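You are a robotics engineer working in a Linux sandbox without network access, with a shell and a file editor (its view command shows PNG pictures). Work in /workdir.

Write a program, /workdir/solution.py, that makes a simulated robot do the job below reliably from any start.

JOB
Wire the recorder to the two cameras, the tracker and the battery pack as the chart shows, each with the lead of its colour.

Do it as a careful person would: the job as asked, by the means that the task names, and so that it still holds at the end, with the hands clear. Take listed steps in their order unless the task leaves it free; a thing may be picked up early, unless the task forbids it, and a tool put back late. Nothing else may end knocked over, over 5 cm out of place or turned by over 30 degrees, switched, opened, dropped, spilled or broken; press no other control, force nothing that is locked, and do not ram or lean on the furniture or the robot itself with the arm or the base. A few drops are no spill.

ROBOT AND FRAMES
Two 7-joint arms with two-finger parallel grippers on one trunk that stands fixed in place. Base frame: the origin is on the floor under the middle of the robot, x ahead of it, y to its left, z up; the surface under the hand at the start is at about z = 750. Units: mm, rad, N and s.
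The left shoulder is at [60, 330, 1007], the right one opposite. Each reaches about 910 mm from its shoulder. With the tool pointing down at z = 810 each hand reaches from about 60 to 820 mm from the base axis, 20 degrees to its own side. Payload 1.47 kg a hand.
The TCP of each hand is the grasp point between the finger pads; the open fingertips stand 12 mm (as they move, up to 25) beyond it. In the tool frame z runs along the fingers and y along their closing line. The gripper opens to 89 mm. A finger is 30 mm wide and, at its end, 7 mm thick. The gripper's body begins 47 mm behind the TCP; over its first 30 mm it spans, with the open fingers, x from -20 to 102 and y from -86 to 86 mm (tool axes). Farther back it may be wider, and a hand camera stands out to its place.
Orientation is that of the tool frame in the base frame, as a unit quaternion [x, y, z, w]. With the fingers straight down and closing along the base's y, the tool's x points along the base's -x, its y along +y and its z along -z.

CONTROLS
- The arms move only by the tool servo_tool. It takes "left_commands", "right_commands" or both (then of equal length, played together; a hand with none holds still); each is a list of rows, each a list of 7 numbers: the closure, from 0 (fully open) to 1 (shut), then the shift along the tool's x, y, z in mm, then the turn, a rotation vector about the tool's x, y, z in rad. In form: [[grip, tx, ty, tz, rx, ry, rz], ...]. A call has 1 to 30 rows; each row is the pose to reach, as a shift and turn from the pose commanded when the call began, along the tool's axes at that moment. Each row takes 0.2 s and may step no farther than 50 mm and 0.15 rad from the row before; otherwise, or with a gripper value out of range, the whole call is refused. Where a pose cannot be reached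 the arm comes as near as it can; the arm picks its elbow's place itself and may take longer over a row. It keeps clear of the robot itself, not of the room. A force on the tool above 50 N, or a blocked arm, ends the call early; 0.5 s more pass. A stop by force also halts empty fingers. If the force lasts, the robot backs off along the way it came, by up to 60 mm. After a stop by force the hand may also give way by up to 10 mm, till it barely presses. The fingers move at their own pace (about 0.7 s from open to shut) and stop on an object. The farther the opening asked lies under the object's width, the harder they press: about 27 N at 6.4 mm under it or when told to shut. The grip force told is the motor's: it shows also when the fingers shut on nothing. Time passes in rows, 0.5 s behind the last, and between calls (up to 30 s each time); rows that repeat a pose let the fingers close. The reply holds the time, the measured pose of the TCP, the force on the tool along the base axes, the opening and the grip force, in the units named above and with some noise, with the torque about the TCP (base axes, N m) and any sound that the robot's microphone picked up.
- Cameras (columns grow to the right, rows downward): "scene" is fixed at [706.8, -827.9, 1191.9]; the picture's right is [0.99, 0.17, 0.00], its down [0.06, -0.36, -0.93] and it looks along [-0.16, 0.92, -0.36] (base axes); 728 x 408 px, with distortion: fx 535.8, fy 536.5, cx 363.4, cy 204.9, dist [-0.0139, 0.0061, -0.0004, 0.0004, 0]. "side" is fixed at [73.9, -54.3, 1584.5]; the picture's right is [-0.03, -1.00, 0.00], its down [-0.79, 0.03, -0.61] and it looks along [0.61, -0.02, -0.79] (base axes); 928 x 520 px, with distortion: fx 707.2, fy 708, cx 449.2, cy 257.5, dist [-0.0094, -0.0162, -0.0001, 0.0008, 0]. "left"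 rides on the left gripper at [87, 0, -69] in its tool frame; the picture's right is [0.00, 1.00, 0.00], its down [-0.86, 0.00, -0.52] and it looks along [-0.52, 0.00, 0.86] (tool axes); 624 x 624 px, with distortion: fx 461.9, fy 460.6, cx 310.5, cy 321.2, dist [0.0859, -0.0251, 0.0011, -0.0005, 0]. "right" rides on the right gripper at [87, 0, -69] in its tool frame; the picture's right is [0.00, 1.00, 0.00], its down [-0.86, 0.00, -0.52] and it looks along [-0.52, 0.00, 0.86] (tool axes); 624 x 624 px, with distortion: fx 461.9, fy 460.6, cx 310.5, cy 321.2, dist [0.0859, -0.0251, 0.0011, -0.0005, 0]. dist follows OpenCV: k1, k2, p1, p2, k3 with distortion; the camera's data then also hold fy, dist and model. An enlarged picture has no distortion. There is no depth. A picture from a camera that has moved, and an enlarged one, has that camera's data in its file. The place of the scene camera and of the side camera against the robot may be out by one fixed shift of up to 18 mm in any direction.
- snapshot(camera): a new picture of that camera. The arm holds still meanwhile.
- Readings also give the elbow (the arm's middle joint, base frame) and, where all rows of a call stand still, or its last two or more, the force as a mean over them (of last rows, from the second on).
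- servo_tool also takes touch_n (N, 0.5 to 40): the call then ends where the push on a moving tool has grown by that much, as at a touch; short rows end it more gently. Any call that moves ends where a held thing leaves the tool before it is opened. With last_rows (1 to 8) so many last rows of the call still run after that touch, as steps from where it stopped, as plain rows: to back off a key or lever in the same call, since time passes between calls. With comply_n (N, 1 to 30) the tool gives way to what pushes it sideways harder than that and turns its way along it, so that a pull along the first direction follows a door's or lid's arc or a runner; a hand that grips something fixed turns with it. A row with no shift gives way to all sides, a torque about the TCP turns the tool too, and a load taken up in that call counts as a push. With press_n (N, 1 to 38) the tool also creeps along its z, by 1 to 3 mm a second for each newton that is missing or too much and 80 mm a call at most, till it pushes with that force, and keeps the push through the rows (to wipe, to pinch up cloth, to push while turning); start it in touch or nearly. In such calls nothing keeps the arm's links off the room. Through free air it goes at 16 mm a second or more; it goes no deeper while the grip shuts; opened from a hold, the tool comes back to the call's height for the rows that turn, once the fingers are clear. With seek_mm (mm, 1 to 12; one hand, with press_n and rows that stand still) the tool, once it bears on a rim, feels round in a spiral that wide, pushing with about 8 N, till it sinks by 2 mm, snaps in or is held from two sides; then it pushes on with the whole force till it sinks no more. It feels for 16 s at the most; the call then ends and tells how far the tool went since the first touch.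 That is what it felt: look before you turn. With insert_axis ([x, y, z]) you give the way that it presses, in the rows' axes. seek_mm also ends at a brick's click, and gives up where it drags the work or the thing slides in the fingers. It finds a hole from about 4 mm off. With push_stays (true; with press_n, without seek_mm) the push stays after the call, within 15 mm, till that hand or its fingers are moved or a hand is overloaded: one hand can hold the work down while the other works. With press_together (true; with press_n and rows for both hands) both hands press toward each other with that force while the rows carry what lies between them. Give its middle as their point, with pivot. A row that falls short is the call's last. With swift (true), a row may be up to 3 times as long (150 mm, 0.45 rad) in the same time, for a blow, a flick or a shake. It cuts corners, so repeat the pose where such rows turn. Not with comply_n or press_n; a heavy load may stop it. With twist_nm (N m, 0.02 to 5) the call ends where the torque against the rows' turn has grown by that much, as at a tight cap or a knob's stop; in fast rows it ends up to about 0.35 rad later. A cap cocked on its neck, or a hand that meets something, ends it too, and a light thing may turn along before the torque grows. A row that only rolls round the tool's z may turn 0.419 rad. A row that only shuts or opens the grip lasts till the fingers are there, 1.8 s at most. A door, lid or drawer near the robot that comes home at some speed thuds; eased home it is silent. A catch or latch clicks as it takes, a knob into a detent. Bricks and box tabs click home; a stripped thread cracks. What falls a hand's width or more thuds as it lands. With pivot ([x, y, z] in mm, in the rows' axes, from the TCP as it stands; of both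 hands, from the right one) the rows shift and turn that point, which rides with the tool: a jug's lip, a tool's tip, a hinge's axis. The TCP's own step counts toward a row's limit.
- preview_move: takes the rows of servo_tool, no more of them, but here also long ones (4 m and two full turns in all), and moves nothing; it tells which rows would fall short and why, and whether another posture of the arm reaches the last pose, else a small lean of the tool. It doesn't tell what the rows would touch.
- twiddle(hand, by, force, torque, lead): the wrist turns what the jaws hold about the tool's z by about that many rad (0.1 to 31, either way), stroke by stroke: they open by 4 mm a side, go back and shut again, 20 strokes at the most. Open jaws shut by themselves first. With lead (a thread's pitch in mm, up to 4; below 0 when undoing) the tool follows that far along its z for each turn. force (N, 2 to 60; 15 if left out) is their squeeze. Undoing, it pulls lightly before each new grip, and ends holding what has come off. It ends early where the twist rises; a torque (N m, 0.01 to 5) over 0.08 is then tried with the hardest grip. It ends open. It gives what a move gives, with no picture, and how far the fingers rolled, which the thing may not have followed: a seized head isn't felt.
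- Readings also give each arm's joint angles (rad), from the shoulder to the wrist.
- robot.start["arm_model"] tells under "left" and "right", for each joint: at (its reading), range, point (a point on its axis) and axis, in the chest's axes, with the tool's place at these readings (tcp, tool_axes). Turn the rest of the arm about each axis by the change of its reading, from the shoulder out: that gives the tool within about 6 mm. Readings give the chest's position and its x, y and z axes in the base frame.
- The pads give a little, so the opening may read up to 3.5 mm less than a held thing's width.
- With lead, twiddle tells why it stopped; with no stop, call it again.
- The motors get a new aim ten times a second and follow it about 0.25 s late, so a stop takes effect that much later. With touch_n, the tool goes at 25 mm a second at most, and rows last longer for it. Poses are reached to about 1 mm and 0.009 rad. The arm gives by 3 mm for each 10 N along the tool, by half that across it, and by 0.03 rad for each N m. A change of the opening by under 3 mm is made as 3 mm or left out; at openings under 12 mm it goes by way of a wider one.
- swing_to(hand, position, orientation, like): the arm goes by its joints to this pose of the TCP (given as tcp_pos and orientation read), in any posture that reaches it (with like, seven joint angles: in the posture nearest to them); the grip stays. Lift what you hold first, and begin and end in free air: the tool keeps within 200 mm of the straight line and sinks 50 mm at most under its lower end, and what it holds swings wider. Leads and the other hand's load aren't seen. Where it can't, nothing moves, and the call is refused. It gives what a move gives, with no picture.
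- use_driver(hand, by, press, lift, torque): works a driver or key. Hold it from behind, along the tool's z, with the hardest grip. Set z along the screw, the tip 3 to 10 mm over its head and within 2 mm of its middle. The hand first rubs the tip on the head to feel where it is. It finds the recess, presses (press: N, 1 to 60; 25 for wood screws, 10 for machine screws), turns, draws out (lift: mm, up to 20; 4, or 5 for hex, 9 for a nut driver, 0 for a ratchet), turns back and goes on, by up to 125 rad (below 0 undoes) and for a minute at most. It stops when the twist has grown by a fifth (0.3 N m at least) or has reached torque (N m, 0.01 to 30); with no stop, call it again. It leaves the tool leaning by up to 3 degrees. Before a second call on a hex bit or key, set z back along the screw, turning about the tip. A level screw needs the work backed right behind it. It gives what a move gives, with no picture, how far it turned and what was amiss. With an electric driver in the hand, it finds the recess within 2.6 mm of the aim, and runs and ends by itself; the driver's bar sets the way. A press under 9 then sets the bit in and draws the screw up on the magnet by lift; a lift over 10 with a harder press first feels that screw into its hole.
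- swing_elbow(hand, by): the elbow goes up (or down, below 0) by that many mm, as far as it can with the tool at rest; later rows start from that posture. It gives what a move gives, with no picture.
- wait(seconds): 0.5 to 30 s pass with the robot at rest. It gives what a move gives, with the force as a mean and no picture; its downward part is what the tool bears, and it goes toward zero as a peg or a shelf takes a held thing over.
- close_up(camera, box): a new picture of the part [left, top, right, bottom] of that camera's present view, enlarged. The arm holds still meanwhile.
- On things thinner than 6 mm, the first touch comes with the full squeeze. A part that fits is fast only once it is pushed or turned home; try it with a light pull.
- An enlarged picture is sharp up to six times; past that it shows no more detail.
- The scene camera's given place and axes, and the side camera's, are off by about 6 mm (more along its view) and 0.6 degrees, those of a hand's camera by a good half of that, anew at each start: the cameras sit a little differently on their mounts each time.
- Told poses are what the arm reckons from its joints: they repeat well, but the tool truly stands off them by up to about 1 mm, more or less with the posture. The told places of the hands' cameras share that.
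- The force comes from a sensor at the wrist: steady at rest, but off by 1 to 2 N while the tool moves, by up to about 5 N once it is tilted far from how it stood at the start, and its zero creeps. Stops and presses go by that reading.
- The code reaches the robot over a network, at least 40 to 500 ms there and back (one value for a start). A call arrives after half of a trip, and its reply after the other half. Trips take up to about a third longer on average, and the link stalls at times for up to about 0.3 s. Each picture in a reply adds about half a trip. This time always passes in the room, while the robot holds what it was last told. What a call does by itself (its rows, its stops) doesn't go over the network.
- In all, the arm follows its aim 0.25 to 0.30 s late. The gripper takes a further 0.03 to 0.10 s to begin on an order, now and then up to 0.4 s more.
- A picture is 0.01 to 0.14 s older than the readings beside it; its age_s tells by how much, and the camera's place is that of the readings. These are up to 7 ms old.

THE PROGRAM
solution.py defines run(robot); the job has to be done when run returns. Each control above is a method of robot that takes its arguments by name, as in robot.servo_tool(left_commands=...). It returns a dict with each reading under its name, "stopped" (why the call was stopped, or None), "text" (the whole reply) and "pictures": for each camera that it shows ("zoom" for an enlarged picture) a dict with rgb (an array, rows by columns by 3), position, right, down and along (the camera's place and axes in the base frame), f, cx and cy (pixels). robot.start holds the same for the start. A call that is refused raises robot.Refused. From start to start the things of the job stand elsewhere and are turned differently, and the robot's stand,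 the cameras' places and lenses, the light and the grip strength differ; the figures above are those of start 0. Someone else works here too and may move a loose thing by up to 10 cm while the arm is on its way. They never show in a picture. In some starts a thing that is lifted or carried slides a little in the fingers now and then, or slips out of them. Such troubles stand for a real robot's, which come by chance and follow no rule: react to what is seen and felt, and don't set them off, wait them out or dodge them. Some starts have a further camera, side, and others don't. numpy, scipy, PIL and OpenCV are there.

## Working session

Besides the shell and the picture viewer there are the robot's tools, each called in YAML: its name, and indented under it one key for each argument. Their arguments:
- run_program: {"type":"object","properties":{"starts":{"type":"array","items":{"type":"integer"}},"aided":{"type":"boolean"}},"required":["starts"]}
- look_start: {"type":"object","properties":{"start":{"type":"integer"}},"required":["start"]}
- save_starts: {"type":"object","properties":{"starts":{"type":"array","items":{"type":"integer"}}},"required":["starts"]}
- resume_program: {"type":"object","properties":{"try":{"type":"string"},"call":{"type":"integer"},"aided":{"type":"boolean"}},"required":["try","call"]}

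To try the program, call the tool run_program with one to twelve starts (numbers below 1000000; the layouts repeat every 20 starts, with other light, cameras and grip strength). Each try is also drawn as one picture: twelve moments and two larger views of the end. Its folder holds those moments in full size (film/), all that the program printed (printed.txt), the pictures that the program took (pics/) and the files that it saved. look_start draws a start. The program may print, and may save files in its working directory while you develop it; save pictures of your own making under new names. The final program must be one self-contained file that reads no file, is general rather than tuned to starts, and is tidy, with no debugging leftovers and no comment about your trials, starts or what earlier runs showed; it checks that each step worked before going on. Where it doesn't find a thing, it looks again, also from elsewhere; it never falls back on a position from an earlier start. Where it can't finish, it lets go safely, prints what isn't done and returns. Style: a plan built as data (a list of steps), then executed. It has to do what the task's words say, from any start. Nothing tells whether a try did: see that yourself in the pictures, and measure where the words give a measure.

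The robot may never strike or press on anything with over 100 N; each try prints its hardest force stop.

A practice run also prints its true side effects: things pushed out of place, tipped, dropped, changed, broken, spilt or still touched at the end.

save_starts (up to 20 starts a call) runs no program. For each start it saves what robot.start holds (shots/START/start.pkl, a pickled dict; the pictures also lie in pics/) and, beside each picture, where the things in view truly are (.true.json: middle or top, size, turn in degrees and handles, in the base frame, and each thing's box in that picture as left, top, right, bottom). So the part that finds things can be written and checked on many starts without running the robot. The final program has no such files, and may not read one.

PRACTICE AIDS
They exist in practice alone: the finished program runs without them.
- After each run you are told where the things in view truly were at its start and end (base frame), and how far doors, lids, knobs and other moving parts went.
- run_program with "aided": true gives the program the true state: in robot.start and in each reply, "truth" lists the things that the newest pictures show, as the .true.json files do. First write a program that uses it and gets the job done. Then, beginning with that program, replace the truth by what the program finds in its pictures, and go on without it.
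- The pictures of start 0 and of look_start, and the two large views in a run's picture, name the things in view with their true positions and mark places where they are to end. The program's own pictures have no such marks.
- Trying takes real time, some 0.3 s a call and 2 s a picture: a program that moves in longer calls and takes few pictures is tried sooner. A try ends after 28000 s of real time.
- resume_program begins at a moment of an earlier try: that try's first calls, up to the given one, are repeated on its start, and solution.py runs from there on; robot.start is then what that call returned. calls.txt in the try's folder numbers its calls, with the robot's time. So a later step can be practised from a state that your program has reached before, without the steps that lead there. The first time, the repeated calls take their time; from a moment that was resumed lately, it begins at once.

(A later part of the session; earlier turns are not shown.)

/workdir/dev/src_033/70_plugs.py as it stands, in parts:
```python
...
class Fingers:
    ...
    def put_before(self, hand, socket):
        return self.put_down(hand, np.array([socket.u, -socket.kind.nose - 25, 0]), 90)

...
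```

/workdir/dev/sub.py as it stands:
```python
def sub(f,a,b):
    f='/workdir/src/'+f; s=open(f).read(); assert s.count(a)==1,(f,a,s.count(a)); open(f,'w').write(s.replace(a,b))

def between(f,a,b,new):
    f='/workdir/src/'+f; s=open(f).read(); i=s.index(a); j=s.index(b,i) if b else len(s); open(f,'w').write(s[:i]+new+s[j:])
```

```bash
cd /workdir; cat src/40_grasp.py src/50_arms.py
```

```text
# ---------------------------------------------------------------- choosing grasps

FINGER_END = 24.7
GRASP_BEHIND = 20
HOVER, OVER_CABLES, LEAST_ROOM = 1.0, 5.0, 1.2
CROWDED = 20
WRIST_TURN = 145
Grasp = namedtuple("Grasp", "place opening cost")


def finger_ends(opening):
    """Points on the ends of both fingers, in the hand's frame."""
    return np.array([(x, side * (opening / 2 + y), -FINGER_END)
                     for x in np.linspace(-15, 15, 9) for side in (-1, 1) for y in (0, 3.5, 7)])


@functools.lru_cache(None)
def hand_shape(opening):
    """Points on the outside of the hand, in the hand's frame: finger tips, fingers, links, knuckles and body."""
    pad = opening / 2
    knuckle = 52 + 0.4 * opening
    outlines = [(height, 15.5, pad + 7) for height in (0, 3.5)]
    outlines += [(height, 16, pad + 13.5) for height in range(7, 70, 4)]
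    outlines += [(height, 11, pad + height - 26) for height in range(42, 57, 2)]
    outlines += [(57, 11, y) for y in np.linspace(pad + 31, knuckle, 8)] + [(64, 11, knuckle)]
    outlines += [(70, 20, y) for y in np.linspace(0, knuckle, 8)] + [(100, 35, 55), (160, 45, 55), (230, 65, 65)]
    points = [(x * depth, side * y, height - FINGER_END) for height, depth, y in outlines
              for x in np.linspace(-1, 1, 7) for side in (-1, 1)]
    return np.array(points + [(x, y, 72 - FINGER_END) for x in (-102, -72, -40) for y in (-17, 17)])


def box_distance(points, low, high):
    beyond = np.maximum(np.array(low) - points, points - np.array(high))
    return np.linalg.norm(np.maximum(beyond, 0), axis=-1) + np.minimum(beyond.max(-1), 0)


def room_at(points, chart, seated):
    """How far the points keep from the rail, the chart and the plugs already in their sockets."""
    boxes = [((a, 0, 0), (b, DEVICE_DEPTH, DEVICE_TOP)) for a, b in DEVICE_SPANS]
    boxes += [((u - 11, 21, 0), (u + 11, 43, 67.5)) for u in (85, 365)]
    boxes += [((-38, 4, -5), (488, 45.5, 3))]
    boxes += [((s.u - 9, -BODY - 2 * BOOT, SOCKET_Z - 8), (s.u + 9, 0, SOCKET_Z + 8)) for s in seated]
    dome = np.linalg.norm(points - [0, 32, DEVICE_TOP], axis=-1) - 14
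    return min(dome.min(), chart.into(points)[:, 2].min() - 4,
               *(box_distance(points, *box).min() for box in boxes))


def hand_over(point, angles, opening, aside, height):
    """The hand's place that has its fingers around a point, and so high above the table."""
    axes = axes_of(angles)
    z = height - (finger_ends(opening) @ axes[2]).min()
    return Frame(point + axes[:, 2] * (z - point[2]) / axes[2, 2] + aside * axes[:, 1], axes)


def repeats(point, tried):
    return sum(np.linalg.norm((point - spot)[:2]) < 15 for spot in tried)


class GraspChooser:
    """Tries leans and openings for a grasp, against the reach, the fixed things and the other leads."""

    def __init__(self, arms, table, chart, seated):
        self.arms, self.table, self.chart, self.seated = arms, table, chart, seated
        self.clutter = {}
        for colour in COLOURS:
            self.clutter[colour, HOVER] = others = table.besides(colour)
            self.clutter[colour, OVER_CABLES] = cv2.morphologyEx(others, cv2.MORPH_OPEN, np.ones((7, 7)))

    def crowding(self, colour, place, opening, height):
        """The cost of the fingers coming down on other leads, and of closing on them."""
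        cost = 0
        for widths in ((opening + 3, opening), (opening - 6, opening - 14, 4)):
            swept = place.out(np.concatenate([finger_ends(max(width, 0)) for width in widths]))
            touched = np.count_nonzero(self.clutter[colour, height][self.table.cell(swept)] > 0.5)
            cost += (2 * CROWDED + touched) * (touched > 1)
        return cost

    def best(self, hand, colour, point, angles, leans, gaps, highest):
        """The cheapest grasp; a gap is an opening, a shift aside, the finger tips' height and a cost."""
        if turn_between(angles[0], self.arms.easy_heading(hand, point)) > WRIST_TURN:
            return None
        grasps = []
        for (pitch, roll), (opening, aside, height, cost) in itertools.product(leans, gaps):
            place = hand_over(point, np.add(angles, (0, pitch, roll)), opening, aside, height)
            if self.arms.spare_reach(hand, place) < 0 or place.out(-FINGER_END * UP)[2] > max(highest, height + 0.1):
                continue
            room = room_at(place.out(hand_shape(opening)), self.chart, self.seated)
            if room >= LEAST_ROOM:
                cost += 4 * abs(roll) + 0.6 * abs(pitch) + 3 * max(0.0, 4 - room) - 0.3 * opening
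                grasps.append(Grasp(place, opening, cost + self.crowding(colour, place, opening, height)))
        return min(grasps, key=lambda grasp: grasp.cost, default=None)

    def for_plug(self, hand, plug, backwards):
        """A grasp on a plug's body; backwards, the camera stands over the nose instead of the cable."""
        leans = [(pitch, roll) for pitch in (0, -8, 8, -16, 16) for roll in (0, -4, 4, -8, 8, -12, 12)]
        gaps = [(plug.across + more, aside, HOVER, 2 * abs(aside))
                for more, aside in ((11, 0), (6, 0), (7, -2), (7, 2))]
        gaps.append((plug.across + 8, 0, OVER_CABLES, CROWDED + 10))
        place = plug.frame * pose((-GRASP_BEHIND, 0, 0), 180 * backwards)
        return self.best(hand, plug.colour, place.origin, angles_of(place.axes) * [1, 0.8, 0.8], leans, gaps,
                         place.origin[2] + plug.tall / 2 - 5)

    def pinch_at(self, hand, colour, lead, point, heading, raised):
        """A pinch across whatever part of a lead lies at a point; at a plug or the rail it may be a raised one."""
        if turn_between(heading, self.arms.easy_heading(hand, point)) > 90:
            heading += 180
        frame = pose(point, heading)
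        x, y, _ = frame.into(lead).T
        between = y[(abs(x) < 16) & (abs(y) < 20)]
        gaps = [(round(np.ptp(between) + more), 0, height, height)
                for more in (8, 13) for height in (HOVER, OVER_CABLES)[:1 + raised]]
        return self.best(hand, colour, frame.out([0, (between.min() + between.max()) / 2, 0]), (heading, 0, 0),
                         [(0, 0), (0, -4), (0, 4)], gaps, 5 if raised else 2.5)

    def for_dragging(self, hand, colour, plugs, near, tried):
        """The pinches on a lead that there is room for, cheapest near a point; the gaps between devices give room."""
        lead = self.table.lead(colour)
        spots = []
        for point in lead[np.argsort(np.linalg.norm(lead - near, axis=1))][:1600:24]:
            around = lead[np.linalg.norm(lead - point, axis=1) < 22]
            if len(around) > 100:
                spots.append((point, heading_of(np.linalg.svd(around - around.mean(0), False)[2][0])))
        for (_, first), (second, _) in zip(DEVICE_SPANS, DEVICE_SPANS[1:]):
            middle = (first + second) / 2
            spots += [(np.r_[middle, point[1:]], 180) for point in lead[abs(lead[:, 0] - middle) < 11][::40]]
        grasps = []
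        for point, heading in spots:
            at_plug = any(np.linalg.norm(plug.middle - point) < 30 for plug in plugs)
            grasp = self.pinch_at(hand, colour, lead, point, heading, at_plug or 0 < point[1] < DEVICE_DEPTH + 15)
            if grasp:
                cost = grasp.cost + 0.2 * np.linalg.norm(point - near) + 25 * repeats(point, tried)
                grasps.append(grasp._replace(cost=cost))
        return grasps
# ---------------------------------------------------------------- moving the arms

TOOL_TO_HAND = np.diag([-1.0, 1.0, -1.0])
CAMERA_AT, CAMERA_TILT = np.array([-87.0, 0, 69]), 31
FULL_OPENING = 89
WRIST_UP, REACH = 247, 705
PARKED = {"left": pose((-140, 40, 260), 175), "right": pose((470, -50, 240), 190)}
POSTURES = {"left": [-1.43, 0.87, 2.33, 2.37, -0.59, 1.48, 0.3], "right": [0.13, 0.63, -0.2, 1.13, 0.12, 1.42, 0.5]}


def aimed(target, heading, tilt, distance):
    """The hand's place that has its camera look at the target, tilted so far from straight down."""
    pitch = tilt - CAMERA_TILT
    camera = np.array(target, float) + distance * axes_of((heading, tilt, 0))[:, 2]
    return pose(camera - axes_of((heading, pitch, 0)) @ CAMERA_AT, heading, pitch)


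class Arms:
    """Both arms, driven in a working frame. A hand's frame has its fingers down and its camera behind."""

    def __init__(self, robot):
        self.robot, self.reading = robot, robot.start
        self.base = pose((0, 0, 0))
        self.mounts = {hand: np.zeros(6) for hand in HANDS}
        self.closure = {hand: max(0.0, 1 - self.width(hand) / FULL_OPENING) for hand in HANDS}
        self.cameras = {hand: self.place(hand).inverse() * View(robot.start["pictures"][hand], hand).told
                        for hand in HANDS}
        chest = np.array(robot.start["chest position"])
        self.shoulders = {hand: chest + robot.start["arm_model"][hand]["point"][0] for hand in HANDS}
        self.held = {}

    def place(self, hand):
        axes = Rotation.from_quat(self.reading[hand + "_orientation"]).as_matrix() @ TOOL_TO_HAND
        return self.base.inverse() * Frame(self.reading[hand + "_tcp_pos"], axes)

    def width(self, hand):
        return self.reading[hand + "_gripper_width"]

    def force(self, hand):
        return np.array(self.reading[hand + "_contact_force"]) @ self.base.axes

    def holds(self, hand):
        """Whether the plug that a hand took is still between its fingers."""
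        if hand in self.held and self.width(hand) < self.held[hand].across - 2.5:
            del self.held[hand]
        return hand in self.held

    def inward(self, hand, position):
        """The heading from a position to the hand's shoulder."""
        return heading_of(self.base.into(self.shoulders[hand]) - position)

    def easy_heading(self, hand, position):
        """The heading that leaves the last wrist joint in the middle of its range."""
        return self.inward(hand, position) - 28 * (hand == "left")

    def spare_reach(self, hand, place):
        return REACH - np.linalg.norm(place.out(WRIST_UP * UP) - self.base.into(self.shoulders[hand]))

    def drawn_in(self, hand, place, suits=lambda place: True):
        """The place, shifted towards the shoulder until it is within reach and suits."""
        for _ in range(30):
            if self.spare_reach(hand, place) >= 0 and suits(place):
                break
            place = pose(10 * toward(self.inward(hand, place.origin))) * place
        return place

    def leaning(self, hand, position):
        """The hand at a position, square to the rail, and leaning to its shoulder as far as its reach needs."""
        axis = toward(self.inward(hand, np.array(position)) + 90)
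        for lean in range(0, 55, 5):
            place = Frame(position, Rotation.from_rotvec(lean * axis, degrees=True).as_matrix() @ axes_of((180, 0, 0)))
            if self.spare_reach(hand, place) > 10:
                break
        return place

    def way(self, hand, goal):
        """Position and angles of a hand now and at its goal, with headings that don't wind up the wrist."""
        wound = np.degrees(self.reading[hand + "_joint angles"][-1]) * (1 if hand == "left" else -1)
        ends = np.array([np.r_[place.origin, angles_of(place.axes)] for place in (self.place(hand), goal)])
        middle = self.easy_heading(hand, ends[0, :3])
        ends[0, 3] = nearest_turn(ends[0, 3], middle + wound)
        ends[1, 3] = nearest_turn(ends[1, 3], nearest_turn(self.easy_heading(hand, ends[1, :3]), middle))
        return ends

    def row(self, hand, place):
        step = self.place(hand).inverse() * place
        turn = Rotation.from_matrix(step.axes).as_rotvec()
        return [self.closure[hand], *map(float, TOOL_TO_HAND @ step.origin), *map(float, TOOL_TO_HAND @ turn)]

    def play(self, rows, **options):
        loads = {hand: self.held[hand] for hand in rows if hand in self.held}
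        self.reading = self.robot.servo_tool(**{hand + "_commands": r for hand, r in rows.items()}, **options)
        for hand, plug in loads.items():
            if not self.holds(hand):
                raise Trouble(f"the {plug.colour} plug slipped out of the {hand} hand")
        return not self.reading["stopped"]

    def try_move(self, goals, step=45, turn=8, **options):
        """Take hands straight to their goals, and tell whether they got there."""
        for _ in range(8):
            ways = {hand: self.way(hand, goal) for hand, goal in goals.items()}
            count = max(1 + int(max(np.linalg.norm((b - a)[:3]) / step, abs(b - a)[3:].sum() / turn))
                        for a, b in ways.values())
            parts = np.arange(1, min(count, 20) + 1)[:, None] / count
            rows = {hand: [self.row(hand, pose(point[:3], *point[3:])) for point in a + parts * (b - a)]
                    for hand, (a, b) in ways.items()}
            if not self.play(rows, **options):
                return False
            if count <= 20:
                break
        return all(np.linalg.norm(self.place(hand).origin - goal.origin) < 8 for hand, goal in goals.items())

    def move(self, goals, **options):
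        if not self.try_move(goals, **options):
            raise Trouble("a hand did not get where it was sent")

    def shift(self, hand, by, step=20):
        """Shift a hand from where it was last told to be."""
        count = 1 + int(np.linalg.norm(by) / step)
        along = TOOL_TO_HAND @ (np.array(by, float) @ self.place(hand).axes)
        self.play({hand: [[self.closure[hand], *map(float, along * k / count), 0, 0, 0] for k in range(1, count + 1)]})

    def rise(self, hand, z):
        lacking = z - self.place(hand).origin[2]
        if lacking > 10:
            self.try_move({hand: self.drawn_in(hand, pose(lacking * UP) * self.place(hand))}, step=25)

    def settle(self, hand):
        """Swing a hand to its parking place, in a posture that keeps the shoulder clear of its stops."""
        if abs(np.subtract(self.reading[hand + "_joint angles"], POSTURES[hand])).max() > 0.3:
            goal = self.base * PARKED[hand]
            with contextlib.suppress(self.robot.Refused):
                self.reading = self.robot.swing_to(
                    hand=hand, position=goal.origin.tolist(), like=POSTURES[hand],
                    orientation=Rotation.from_matrix(goal.axes @ TOOL_TO_HAND).as_quat().tolist())

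    def park(self, hand):
        """Take an empty hand up and out of the way."""
        if np.linalg.norm(self.place(hand).origin - PARKED[hand].origin) > 8:
            self.rise(hand, 130)
            self.try_move({hand: PARKED[hand]})
        self.settle(hand)

    def jaws(self, hand, opening):
        if opening:
            self.held.pop(hand, None)
        if not opening or abs(opening - self.width(hand)) > 0.8:
            self.closure[hand] = float(np.clip(1 - opening / FULL_OPENING, 0, 1))
            self.play({hand: [[self.closure[hand], 0, 0, 0, 0, 0, 0]]})

    def rest(self):
        self.reading = self.robot.wait(seconds=0.5)

    def look_from(self, hand, place):
        """A picture taken with the hand at a place, or as near to it as it gets."""
        self.try_move({hand: place})
        self.rest()
        view = View(self.robot.snapshot(camera=hand)["pictures"][hand], hand, self.width(hand) > 85)
        view.frame = self.base.inverse() * view.told.nudged(self.mounts[hand])
        return view

    def look_in_hand(self, hand, point, radius=34):
        """An enlarged picture of what the fingers hold; the point and the view are in the hand's frame."""
        lens = View(self.robot.start["pictures"][hand], hand)
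        lens.frame = self.cameras[hand].nudged(self.mounts[hand])
        half = radius * lens.scale_at(point)
        middle = np.clip(lens.project(point), half, np.array(lens.rgb.shape[1::-1]) - half)
        reply = self.robot.close_up(camera=hand, box=[int(x) for x in np.r_[middle - half, middle + half]])
        view = View(reply["pictures"]["zoom"], hand, darkest=12)
        view.frame = lens.frame
        return view
```

```bash
cd /workdir; cp -r src dev/src_034; python3 - <<'E'
exec(open('/workdir/dev/sub.py').read())
sub('70_plugs.py', "np.array([socket.u, -socket.kind.nose - 25, 0]), 90)", "np.array([socket.u, -socket.kind.nose - 45, 0]), 90)")
E
dev/build.sh; python3 dev/lint.py | head; grep -n "FAULTS\s*=\|SABOTAGE\s*=" -A6 dev/dbg.py | cut -c1-260 | head -40
```

```text
undefined set()
unused ['last'] ['_']
unknown members set()
long [1584, 1587, 1600, 1609, 1610, 1611, 1616, 1633]
50:FAULTS = {
51-    60: [('take_second', 2, 'l'), ('carry', 10, 'l')],
52-    63: [('carry', 1, 'l'), ('carry', 11, 'r')],
53-    64: [('carry', 2, 'lr'), ('find_socket', 7, 'r')],
54-    65: [('find_socket', 3, 'r'), ('carry', 11, 'l')],
55-    66: [('find_socket', 1, 'l'), ('take_second', 9, 'l')],
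56-    68: [('carry', 3, 'r'), ('find_socket', 15, 'r')],
--
60:SABOTAGE = {80: {'yellow': 50}, 83: {'yellow': -50}, 84: {'blue': 50, 'red': -50}, 85: {'red': 50, 'blue': -50}, 86: {'yellow': 0, 'blue': 0}, 88: {'red': 0, 'yellow': -50},
61-            90: {'yellow': 50, 'red': 50}, 92: {'blue': 50, 'yellow': -50}}
62-_todo = {}
63-_ready = Job.make_ready
64-def _make_ready(self, colour):
65-    _ready(self, colour)
66-    if colour in _todo:
```

run_program:
  starts: [60,63,64,65,66,68,70,73]

```text
start 60: the program ran to its end; ended at 1896 s after 935 calls; force stops 0; side effects: wr blue lead a on the floor; wr blue lead b on the floor; picture: runs/035_start60/film.png
truly, at the start (base frame, mm): yellow lead middle [623.0, 4.0, 753.0]; yellow plug middle [783.0, -101.0, 757.0], turned -126.0 degrees; yellow plug middle [462.0, 110.0, 757.0], turned 57.0 degrees; red lead middle [638.0, -93.0, 752.0]; red plug middle [488.0, 25.0, 755.0], turned 52.0 degrees; red plug middle [787.0, -209.0, 755.0], turned -128.0 degrees; blue lead middle [725.0, 32.0, 752.0]; blue plug middle [857.0, -106.0, 755.0], turned -136.0 degrees; blue plug middle [594.0, 168.0, 755.0], turned 44.0 degrees; green lead middle [695.0, -26.0, 752.0]; green plug middle [563.0, 111.0, 756.0], turned 44.0 degrees; green plug middle [829.0, -161.0, 756.0], turned -132.0 degrees; wiring chart middle [792.0, 158.0, 883.0], turned -44.0 degrees
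truly, at the end (base frame, mm): yellow lead middle [388.0, -118.0, 768.0]; yellow plug middle [508.0, -102.0, 786.0], turned -43.0 degrees; yellow plug middle [391.0, 16.0, 786.0], turned -45.0 degrees; red lead middle [529.0, -260.0, 767.0]; red plug middle [534.0, -131.0, 786.0], turned -45.0 degrees; red plug middle [646.0, -245.0, 785.0], turned -45.0 degrees; blue lead middle [450.0, 144.0, 8.0]; blue plug middle [299.0, 243.0, 8.0], turned 97.0 degrees; blue plug middle [522.0, -21.0, 7.0], turned 169.0 degrees; green lead middle [589.0, -318.0, 766.0]; green plug middle [591.0, -187.0, 786.0], turned -45.0 degrees; green plug middle [708.0, -304.0, 786.0], turned -45.0 degrees; shipping label middle [877.0, -340.0, 825.0], turned -45.0 degrees; camera box middle [785.0, -439.0, 771.0], turned -41.0 degrees; label feeder middle [895.0, -321.0, 787.0], turned -45.0 degrees; return carton left bottom flap middle [905.0, -594.0, 759.0], turned to 0.0 degrees (shut 90.0, open 0.0)
truly, parts that move: return carton left bottom flap turns from 90 (shut) to 0 (open) degrees: 0 at the start, 0 to 0 on the way, 0 at the end; return carton left wall turns from 90 (shut) to 0 (open) degrees: 2 at the start, 2 to 2 on the way, 2 at the end
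Planning anew: the blue plug slipped out of the left hand.
Planning anew: the blue lead could not be laid clear.
Planning anew: the green plug slipped out of the left hand.
Planning anew: the blue lead could not be laid clear.
Planning anew: the blue lead could not be laid clear.
Planning anew: the blue lead could not be laid clear.
Planning anew: the blue lead could not be laid clear.
Planning anew: the blue lead could not be laid clear.
Not done. Still empty: camera B, recorder CAM B
real 1249 calls 931

start 63: the program ran to its end; ended at 1086 s after 649 calls; force stops 0; side effects: none; picture: runs/035_start63/film.png
truly, at the start (base frame, mm): yellow lead middle [652.0, 42.0, 753.0]; yellow plug middle [794.0, -88.0, 757.0], turned -132.0 degrees; yellow plug middle [509.0, 171.0, 757.0], turned 48.0 degrees; red lead middle [605.0, -61.0, 752.0]; red plug middle [489.0, 90.0, 755.0], turned 38.0 degrees; red plug middle [722.0, -210.0, 755.0], turned -142.0 degrees; blue lead middle [722.0, 32.0, 752.0]; blue plug middle [859.0, -100.0, 755.0], turned -134.0 degrees; blue plug middle [587.0, 164.0, 755.0], turned 46.0 degrees; green lead middle [715.0, -56.0, 752.0]; green plug middle [582.0, 82.0, 756.0], turned 44.0 degrees; green plug middle [850.0, -190.0, 756.0], turned -136.0 degrees
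truly, at the end (base frame, mm): yellow lead middle [385.0, -115.0, 767.0]; yellow plug middle [507.0, -101.0, 786.0], turned -45.0 degrees; yellow plug middle [391.0, 16.0, 786.0], turned -45.0 degrees; red lead middle [534.0, -261.0, 766.0]; red plug middle [534.0, -131.0, 786.0], turned -45.0 degrees; red plug middle [646.0, -245.0, 786.0], turned -45.0 degrees; blue lead middle [442.0, -174.0, 768.0]; blue plug middle [562.0, -159.0, 786.0], turned -45.0 degrees; blue plug middle [448.0, -47.0, 786.0], turned -45.0 degrees; green lead middle [587.0, -318.0, 768.0]; green plug middle [591.0, -187.0, 786.0], turned 136.0 degrees; green plug middle [707.0, -304.0, 786.0], turned -45.0 degrees; shipping label middle [877.0, -340.0, 825.0], turned -45.0 degrees; camera box middle [785.0, -439.0, 771.0], turned -41.0 degrees; label feeder middle [895.0, -321.0, 787.0], turned -45.0 degrees; return carton left bottom flap middle [905.0, -594.0, 759.0], turned to 0.0 degrees (shut 90.0, open 0.0)
truly, parts that move: return carton left bottom flap turns from 90 (shut) to 0 (open) degrees: 0 at the start, 0 to 0 on the way, 0 at the end; return carton left wall turns from 90 (shut) to 0 (open) degrees: 2 at the start, 2 to 2 on the way, 2 at the end
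Planning anew: the green plug slipped out of the left hand.
Planning anew: the red plug slipped out of the right hand.
Planning anew: the red plug slipped out of the left hand.
All four leads are plugged in.
real 943 calls 645

start 64: the program ran to its end; ended at 1106 s after 706 calls; force stops 0; side effects: none; picture: runs/035_start64/film.png
truly, at the start (base frame, mm): yellow lead middle [625.0, 16.0, 753.0]; yellow plug middle [782.0, -87.0, 757.0], turned -117.0 degrees; yellow plug middle [482.0, 142.0, 757.0], turned 49.0 degrees; red lead middle [634.0, -108.0, 752.0]; red plug middle [504.0, 31.0, 755.0], turned 43.0 degrees; red plug middle [763.0, -246.0, 755.0], turned -137.0 degrees; blue lead middle [744.0, 7.0, 752.0]; blue plug middle [879.0, -127.0, 755.0], turned -135.0 degrees; blue plug middle [609.0, 140.0, 755.0], turned 45.0 degrees; green lead middle [709.0, -48.0, 752.0]; green plug middle [578.0, 91.0, 756.0], turned 40.0 degrees; green plug middle [846.0, -182.0, 756.0], turned -134.0 degrees
truly, at the end (base frame, mm): yellow lead middle [387.0, -114.0, 765.0]; yellow plug middle [507.0, -101.0, 786.0], turned -45.0 degrees; yellow plug middle [391.0, 16.0, 786.0], turned -45.0 degrees; red lead middle [530.0, -261.0, 769.0]; red plug middle [534.0, -131.0, 786.0], turned -45.0 degrees; red plug middle [646.0, -245.0, 786.0], turned -45.0 degrees; blue lead middle [445.0, -176.0, 770.0]; blue plug middle [562.0, -159.0, 787.0], turned -45.0 degrees; blue plug middle [448.0, -47.0, 786.0], turned -45.0 degrees; green lead middle [587.0, -318.0, 767.0]; green plug middle [591.0, -187.0, 786.0], turned -45.0 degrees; green plug middle [707.0, -304.0, 786.0], turned -45.0 degrees; shipping label middle [877.0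, -340.0, 825.0], turned -45.0 degrees; camera box middle [785.0, -439.0, 771.0], turned -41.0 degrees; label feeder middle [895.0, -321.0, 787.0], turned -45.0 degrees; return carton left bottom flap middle [905.0, -594.0, 759.0], turned to 0.0 degrees (shut 90.0, open 0.0)
truly, parts that move: return carton left bottom flap turns from 90 (shut) to 0 (open) degrees: 0 at the start, 0 to 0 on the way, 0 at the end; return carton left wall turns from 90 (shut) to 0 (open) degrees: 2 at the start, 2 to 2 on the way, 2 at the end
Planning anew: the yellow plug slipped out of the left hand.
Planning anew: the blue plug slipped out of the right hand.
Planning anew: a hand did not get where it was sent.
All four leads are plugged in.
real 958 calls 702

start 65: the program ran to its end; ended at 1046 s after 586 calls; force stops 0; side effects: none; picture: runs/035_start65/film.png
truly, at the start (base frame, mm): yellow lead middle [635.0, 0.0, 756.0]; yellow plug middle [784.0, -111.0, 758.0], turned -118.0 degrees; yellow plug middle [508.0, 141.0, 757.0], turned 42.0 degrees; red lead middle [583.0, -29.0, 752.0]; red plug middle [462.0, 119.0, 755.0], turned 39.0 degrees; red plug middle [703.0, -175.0, 755.0], turned -141.0 degrees; blue lead middle [719.0, -52.0, 752.0]; blue plug middle [808.0, -216.0, 755.0], turned -140.0 degrees; blue plug middle [636.0, 114.0, 755.0], turned 28.0 degrees; green lead middle [699.0, -59.0, 753.0]; green plug middle [537.0, 9.0, 756.0], turned 90.0 degrees; green plug middle [839.0, -182.0, 756.0], turned -130.0 degrees
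truly, at the end (base frame, mm): yellow lead middle [386.0, -116.0, 767.0]; yellow plug middle [507.0, -101.0, 786.0], turned -45.0 degrees; yellow plug middle [391.0, 16.0, 786.0], turned -45.0 degrees; red lead middle [530.0, -261.0, 769.0]; red plug middle [534.0, -131.0, 786.0], turned -45.0 degrees; red plug middle [647.0, -245.0, 786.0], turned -45.0 degrees; blue lead middle [447.0, -175.0, 767.0]; blue plug middle [562.0, -159.0, 786.0], turned -45.0 degrees; blue plug middle [449.0, -47.0, 786.0], turned -45.0 degrees; green lead middle [587.0, -318.0, 767.0]; green plug middle [591.0, -187.0, 786.0], turned -45.0 degrees; green plug middle [707.0, -304.0, 786.0], turned -45.0 degrees; shipping label middle [877.0, -340.0, 825.0], turned -45.0 degrees; camera box middle [785.0, -439.0, 771.0], turned -41.0 degrees; label feeder middle [895.0, -321.0, 787.0], turned -45.0 degrees; return carton left bottom flap middle [905.0, -594.0, 759.0], turned to 0.0 degrees (shut 90.0, open 0.0)
truly, parts that move: return carton left bottom flap turns from 90 (shut) to 0 (open) degrees: 0 at the start, 0 to 0 on the way, 0 at the end; return carton left wall turns from 90 (shut) to 0 (open) degrees: 2 at the start, 2 to 2 on the way, 2 at the end
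Planning anew: the yellow plug slipped out of the right hand.
Planning anew: the blue plug slipped out of the left hand.
All four leads are plugged in.
real 860 calls 582

start 66: the program ran to its end; ended at 966 s after 564 calls; force stops 0; side effects: none; picture: runs/035_start66/film.png
truly, at the start (base frame, mm): yellow lead middle [630.0, 18.0, 753.0]; yellow plug middle [786.0, -87.0, 757.0], turned -138.0 degrees; yellow plug middle [497.0, 152.0, 757.0], turned 29.0 degrees; red lead middle [599.0, -35.0, 752.0]; red plug middle [465.0, 100.0, 755.0], turned 45.0 degrees; red plug middle [732.0, -170.0, 755.0], turned -135.0 degrees; blue lead middle [747.0, -11.0, 752.0]; blue plug middle [874.0, -153.0, 755.0], turned -139.0 degrees; blue plug middle [637.0, 143.0, 755.0], turned 26.0 degrees; green lead middle [644.0, 45.0, 753.0]; green plug middle [544.0, 204.0, 756.0], turned 29.0 degrees; green plug middle [749.0, -111.0, 756.0], turned -137.0 degrees
truly, at the end (base frame, mm): yellow lead middle [385.0, -115.0, 767.0]; yellow plug middle [507.0, -101.0, 786.0], turned -45.0 degrees; yellow plug middle [391.0, 16.0, 786.0], turned -45.0 degrees; red lead middle [528.0, -259.0, 767.0]; red plug middle [534.0, -131.0, 786.0], turned -45.0 degrees; red plug middle [646.0, -245.0, 786.0], turned -45.0 degrees; blue lead middle [443.0, -175.0, 769.0]; blue plug middle [563.0, -159.0, 786.0], turned -44.0 degrees; blue plug middle [448.0, -47.0, 786.0], turned -44.0 degrees; green lead middle [590.0, -318.0, 766.0]; green plug middle [591.0, -187.0, 786.0], turned -45.0 degrees; green plug middle [708.0, -304.0, 786.0], turned -44.0 degrees; shipping label middle [877.0, -340.0, 825.0], turned -45.0 degrees; camera box middle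 [785.0, -439.0, 771.0], turned -41.0 degrees; label feeder middle [895.0, -321.0, 787.0], turned -45.0 degrees; return carton left wall middle [969.0, -530.0, 759.0], turned to 2.0 degrees (shut 90.0, open 0.0)
truly, parts that move: return carton left bottom flap turns from 90 (shut) to 0 (open) degrees: 0 at the start, 0 to 0 on the way, 0 at the end; return carton left wall turns from 90 (shut) to 0 (open) degrees: 2 at the start, 2 to 2 on the way, 2 at the end
Planning anew: the green plug slipped out of the left hand.
All four leads are plugged in.
real 853 calls 560

start 68: the program ran to its end; ended at 867 s after 533 calls; force stops 0; side effects: none; picture: runs/035_start68/film.png
truly, at the start (base frame, mm): yellow lead middle [691.0, 74.0, 753.0]; yellow plug middle [827.0, -62.0, 757.0], turned -130.0 degrees; yellow plug middle [570.0, 225.0, 757.0], turned 35.0 degrees; red lead middle [660.0, -100.0, 752.0]; red plug middle [544.0, 52.0, 755.0], turned 37.0 degrees; red plug middle [775.0, -250.0, 755.0], turned -143.0 degrees; blue lead middle [775.0, -28.0, 752.0]; blue plug middle [883.0, -185.0, 755.0], turned -145.0 degrees; blue plug middle [668.0, 129.0, 755.0], turned 35.0 degrees; green lead middle [650.0, 10.0, 752.0]; green plug middle [522.0, 151.0, 756.0], turned 42.0 degrees; green plug middle [779.0, -131.0, 756.0], turned -138.0 degrees
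truly, at the end (base frame, mm): yellow lead middle [384.0, -115.0, 767.0]; yellow plug middle [507.0, -101.0, 786.0], turned -46.0 degrees; yellow plug middle [391.0, 16.0, 786.0], turned -45.0 degrees; red lead middle [532.0, -258.0, 764.0]; red plug middle [534.0, -131.0, 786.0], turned -45.0 degrees; red plug middle [647.0, -245.0, 786.0], turned -45.0 degrees; blue lead middle [443.0, -174.0, 768.0]; blue plug middle [562.0, -159.0, 786.0], turned -46.0 degrees; blue plug middle [448.0, -46.0, 786.0], turned -45.0 degrees; green lead middle [586.0, -317.0, 768.0]; green plug middle [591.0, -187.0, 786.0], turned -45.0 degrees; green plug middle [707.0, -304.0, 786.0], turned -45.0 degrees; shipping label middle [877.0, -340.0, 825.0], turned -45.0 degrees; camera box middle [785.0, -439.0, 771.0], turned -41.0 degrees; label feeder middle [895.0, -321.0, 787.0], turned -45.0 degrees; return carton left bottom flap middle [905.0, -594.0, 759.0], turned to 0.0 degrees (shut 90.0, open 0.0)
truly, parts that move: return carton left bottom flap turns from 90 (shut) to 0 (open) degrees: 0 at the start, 0 to 0 on the way, 0 at the end; return carton left wall turns from 90 (shut) to 0 (open) degrees: 2 at the start, 2 to 2 on the way, 2 at the end
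Planning anew: the red plug slipped out of the right hand.
Planning anew: the blue plug slipped out of the right hand.
All four leads are plugged in.
real 766 calls 529

start 70: the program ran to its end; ended at 1145 s after 626 calls; force stops 0; side effects: none; picture: runs/035_start70/film.png
truly, at the start (base frame, mm): yellow lead middle [697.0, 33.0, 753.0]; yellow plug middle [836.0, -99.0, 757.0], turned -137.0 degrees; yellow plug middle [557.0, 165.0, 757.0], turned 46.0 degrees; red lead middle [644.0, -112.0, 752.0]; red plug middle [515.0, 28.0, 755.0], turned 43.0 degrees; red plug middle [773.0, -251.0, 755.0], turned -137.0 degrees; blue lead middle [770.0, -39.0, 752.0]; blue plug middle [887.0, -189.0, 755.0], turned -141.0 degrees; blue plug middle [652.0, 108.0, 755.0], turned 39.0 degrees; green lead middle [705.0, -66.0, 752.0]; green plug middle [573.0, 72.0, 756.0], turned 44.0 degrees; green plug middle [837.0, -203.0, 756.0], turned -136.0 degrees; wiring chart middle [817.0, 143.0, 883.0], turned -49.0 degrees
truly, at the end (base frame, mm): yellow lead middle [385.0, -116.0, 767.0]; yellow plug middle [507.0, -101.0, 786.0], turned -45.0 degrees; yellow plug middle [391.0, 16.0, 786.0], turned -45.0 degrees; red lead middle [528.0, -259.0, 766.0]; red plug middle [534.0, -131.0, 785.0], turned -45.0 degrees; red plug middle [647.0, -245.0, 786.0], turned -45.0 degrees; blue lead middle [443.0, -175.0, 768.0]; blue plug middle [562.0, -159.0, 785.0], turned -45.0 degrees; blue plug middle [448.0, -46.0, 786.0], turned -45.0 degrees; green lead middle [588.0, -318.0, 766.0]; green plug middle [707.0, -304.0, 786.0], turned -45.0 degrees; green plug middle [591.0, -187.0, 786.0], turned -45.0 degrees; shipping label middle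 [877.0, -339.0, 825.0], turned -45.0 degrees; camera box middle [785.0, -438.0, 771.0], turned -41.0 degrees; label feeder middle [895.0, -321.0, 787.0], turned -45.0 degrees; return carton left bottom flap middle [905.0, -594.0, 759.0], turned to 0.0 degrees (shut 90.0, open 0.0)
truly, parts that move: return carton left bottom flap turns from 90 (shut) to 0 (open) degrees: 0 at the start, 0 to 0 on the way, 0 at the end; return carton left wall turns from 90 (shut) to 0 (open) degrees: 2 at the start, 2 to 2 on the way, 2 at the end
Planning anew: the green plug slipped out of the left hand.
Planning anew: the blue plug slipped out of the left hand.
All four leads are plugged in.
real 886 calls 622

start 73: the program ran to its end; ended at 1313 s after 794 calls; force stops 0; side effects: none; picture: runs/035_start73/film.png
truly, at the start (base frame, mm): yellow lead middle [699.0, 38.0, 753.0]; yellow plug middle [814.0, -116.0, 757.0], turned -142.0 degrees; yellow plug middle [584.0, 193.0, 757.0], turned 37.0 degrees; red lead middle [601.0, -11.0, 752.0]; red plug middle [475.0, 132.0, 755.0], turned 41.0 degrees; red plug middle [726.0, -153.0, 755.0], turned -140.0 degrees; blue lead middle [779.0, -30.0, 753.0]; blue plug middle [892.0, -180.0, 755.0], turned -141.0 degrees; blue plug middle [645.0, 93.0, 755.0], turned 62.0 degrees; green lead middle [688.0, -71.0, 752.0]; green plug middle [574.0, 83.0, 756.0], turned 36.0 degrees; green plug middle [797.0, -227.0, 756.0], turned -150.0 degrees; wiring chart middle [826.0, 143.0, 883.0], turned -45.0 degrees
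truly, at the end (base frame, mm): yellow lead middle [385.0, -116.0, 767.0]; yellow plug middle [507.0, -101.0, 786.0], turned -45.0 degrees; yellow plug middle [391.0, 16.0, 786.0], turned -45.0 degrees; red lead middle [529.0, -258.0, 765.0]; red plug middle [534.0, -131.0, 786.0], turned -45.0 degrees; red plug middle [646.0, -245.0, 786.0], turned -45.0 degrees; blue lead middle [443.0, -171.0, 764.0]; blue plug middle [562.0, -159.0, 786.0], turned -45.0 degrees; blue plug middle [448.0, -47.0, 786.0], turned -45.0 degrees; green lead middle [586.0, -317.0, 768.0]; green plug middle [591.0, -187.0, 786.0], turned -45.0 degrees; green plug middle [707.0, -304.0, 787.0], turned -45.0 degrees; shipping label middle [877.0, -340.0, 825.0], turned -45.0 degrees; camera box middle [785.0, -439.0, 771.0], turned -41.0 degrees; label feeder middle [895.0, -321.0, 787.0], turned -45.0 degrees; return carton left bottom flap middle [905.0, -594.0, 759.0], turned to 0.0 degrees (shut 90.0, open 0.0)
truly, parts that move: return carton left bottom flap turns from 90 (shut) to 0 (open) degrees: 0 at the start, 0 to 0 on the way, 0 at the end; return carton left wall turns from 90 (shut) to 0 (open) degrees: 2 at the start, 2 to 2 on the way, 2 at the end
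Planning anew: the red plug slipped out of the left hand.
Planning anew: the blue plug slipped out of the right hand.
All four leads are plugged in.
real 1071 calls 790
```

View /workdir/runs/035_start60/film.png

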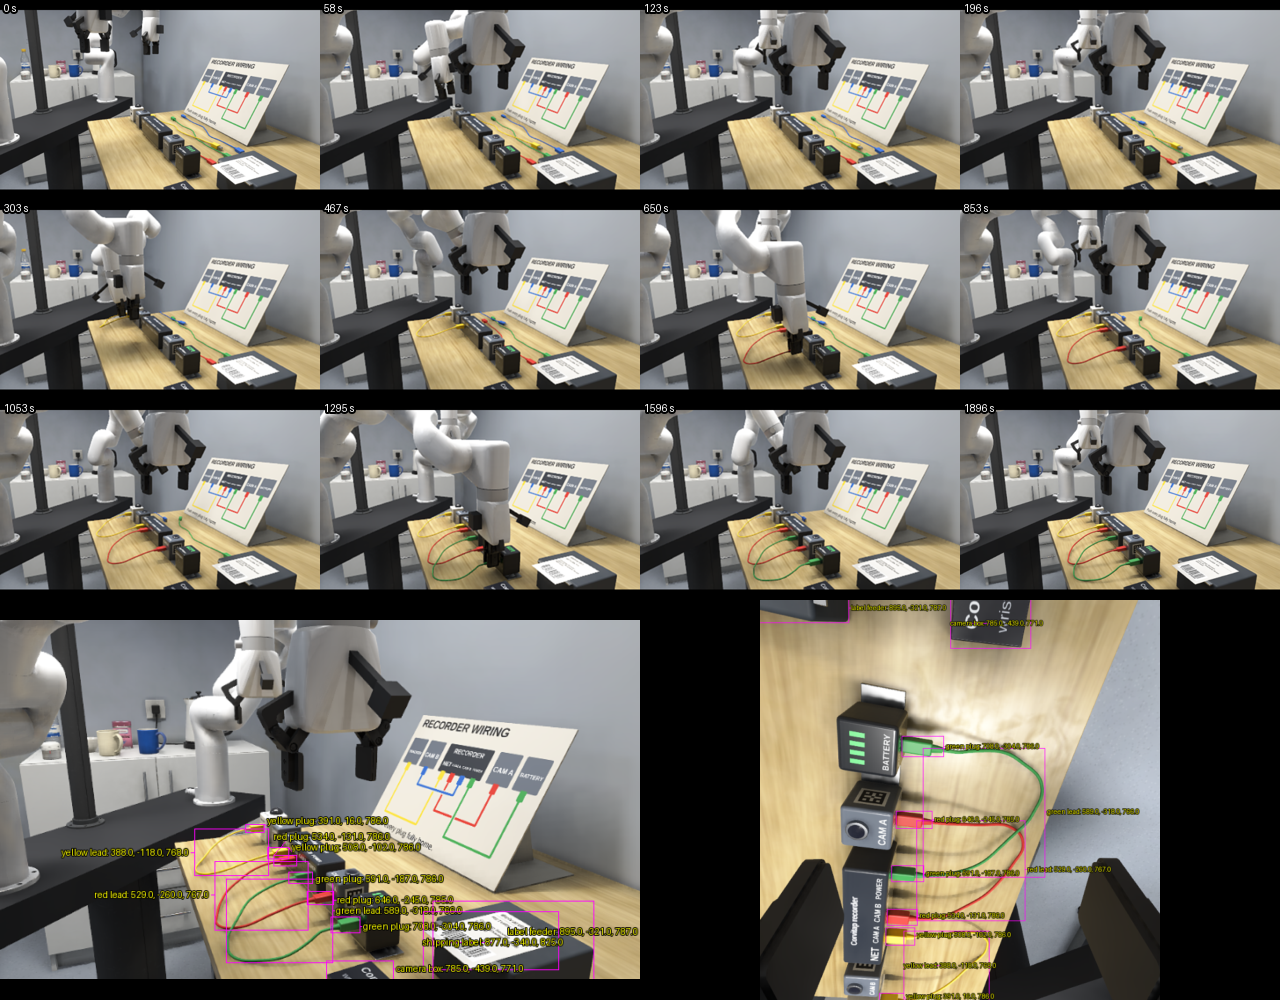

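```bash
cd /workdir; cat dev/lg.sh; ls runs/035_start60 | head; sed -n 1,100p dev/dbg.py | cut -c1-220
```

```text
#!/bin/bash
grep -E "^(${2:-TROUBLE|GRIP|SLIDE|END|TOW|GRASP|RECOV|EFFORT})" /workdir/runs/$1/log.txt | sed -E 's/np.float64//g; s/([0-9]\.[0-9]{2})[0-9]+/\1/g; s/  */ /g' | cut -c1-${3:-150}
cal.pkl
calls.txt
film
film.png
log.txt
pics
printed.txt
solution.py


# ======== development wrapper (not part of the final program)
import pickle as _pk, time as _time, sys as _sys
np.set_printoptions(precision=2, suppress=True, linewidth=200)
_TRUE = pose((399.3, 24.2, 750), -45)
_log = open('log.txt', 'w', buffering=1)
def LOG(*a): _b.print(*a, file=_log)
def _f(a, n=1): return '[' + ' '.join(f'{x:.{n}f}' for x in np.ravel(a)) + ']'
class Spy:
    def __init__(s, robot): s.r = robot; s.start = robot.start; s.Refused = robot.Refused; s.n = 0; s.truth = None; s.last = robot.start
    seen = set()
    def changed(s, t):
        k = (t['name'], *np.round(t['centre']), round(t['yaw']), round(t['tilt'])); new = k not in s.seen; s.seen.add(k); return new
    def __getattr__(s, name):
        def call(**kw):
            f = _sys._getframe(1); who = []
            while f and f.f_code.co_name not in ('run', '_run', '<module>'):
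                if f.f_code.co_name not in ('play', '<lambda>', '<listcomp>'): who.append(f.f_code.co_name)
                f = f.f_back
            r = getattr(s.r, name)(**kw); s.n += 1
            for fault in s.faults:
                if name == 'servo_tool' and fault[0] in who[:3] and who[0] == 'try_move':
                    fault[1] -= 1
                    if fault[1] == 0:
                        LOG('FAULT', fault)
                        for g in (0.6, 1.0): r = s.r.servo_tool(**{h + '_commands': [[g, 0, 0, 0, 0, 0, 0]] for h in HANDS if h[0] in fault[2]})
                        if 'left_commands' not in kw or 'right_commands' not in kw: pass
            opts = {k: v for k, v in kw.items() if not k.endswith('_commands')}
            hands = [h for h in HANDS if h + '_commands' in kw]
            line = f"{s.n} {'<'.join(who[:3])} {opts or ''}"
            if 'left_tcp_pos' in r:
                s.last = r
                line = f"{r['time_s']:.0f}s " + line
                for h in hands or HANDS:
                    p = _TRUE.inverse() * Frame(r[h + '_tcp_pos'], Rotation.from_quat(r[h + '_orientation']).as_matrix() @ TOOL_TO_HAND)
                    line += f" | {h[0].upper()} {_f(p.origin)} {_f(angles_of(p.axes))} F{_f(np.array(r[h + '_contact_force']) @ _TRUE.axes)} w{r[h + '_gripper_width']}/{r[h + '_finger_force']:.0f} q{_f(r[h + '_joint angl
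                extra = [l for l in r['text'].split('\n') if not l.startswith(('time_s', 'left_', 'right_', 'chest', 'left joints', 'right joints', 'truth'))]
                if extra: line += ' || ' + ' / '.join(extra)
            LOG(line)
            if r.get('truth') and r.get('pictures'):
                s.truth = r['truth']['things'] if isinstance(r['truth'], dict) else r['truth']
                LOG('     T', '; '.join(f"{t['name'][0]} {_f(_TRUE.into(t['centre']))} {(t['yaw'] + 135) % 360:.0f} t{t['tilt']:.0f}" for t in s.truth if t['name'].endswith('plug') and s.changed(t)))
            return r
        return call
import builtins as _b
def print(*a):
    if a[0].startswith(('Planning', 'All', 'Not', 'real')): _b.print(*a)
_run = run
FAULTS = {
    60: [('take_second', 2, 'l'), ('carry', 10, 'l')],
    63: [('carry', 1, 'l'), ('carry', 11, 'r')],
    64: [('carry', 2, 'lr'), ('find_socket', 7, 'r')],
    65: [('find_socket', 3, 'r'), ('carry', 11, 'l')],
    66: [('find_socket', 1, 'l'), ('take_second', 9, 'l')],
    68: [('carry', 3, 'r'), ('find_socket', 15, 'r')],
    70: [('carry', 4, 'lr'), ('take_second', 7, 'l')],
    73: [('carry', 2, 'l'), ('find_socket', 11, 'r')],
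}
SABOTAGE = {80: {'yellow': 50}, 83: {'yellow': -50}, 84: {'blue': 50, 'red': -50}, 85: {'red': 50, 'blue': -50}, 86: {'yellow': 0, 'blue': 0}, 88: {'red': 0, 'yellow': -50},
            90: {'yellow': 50, 'red': 50}, 92: {'blue': 50, 'yellow': -50}}
_todo = {}
_ready = Job.make_ready
def _make_ready(self, colour):
    _ready(self, colour)
    if colour in _todo:
        tip = _todo.pop(colour); arms = self.arms
        self.take_first(colour)
        (hand, p), = arms.held.items()
        arms.held[hand] = Plug(p.colour, p.kind, p.frame, True)
        self.let_hang(hand, colour)
        lane = self.clear_lane(colour)
        end = (np.array([-10, lane, 0]), 180) if hand == 'left' else (np.array([320, lane, 0]), 0)
        for z in (200, 110): arms.move({hand: arms.leaning(hand, end[0] + z * UP)}, step=25)
        if not tip: arms.held[hand] = p
        self.fingers.put_down(hand, *end, tip)
        arms.park(hand); self.bench.survey(); LOG('FAULT sabotaged', colour, tip)
        _ready(self, colour)
Job.make_ready = _make_ready
def run(robot):
    import os; _todo.update(SABOTAGE.get(int(os.getcwd().split('start')[-1]), {}))
    t0 = _time.time(); spy = Spy(robot)
    import os; spy.faults = [list(f) for f in FAULTS.get(int(os.getcwd().split('start')[-1]), [])]
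    _run(spy)
    print('real', round(_time.time() - t0), 'calls', spy.n)
```

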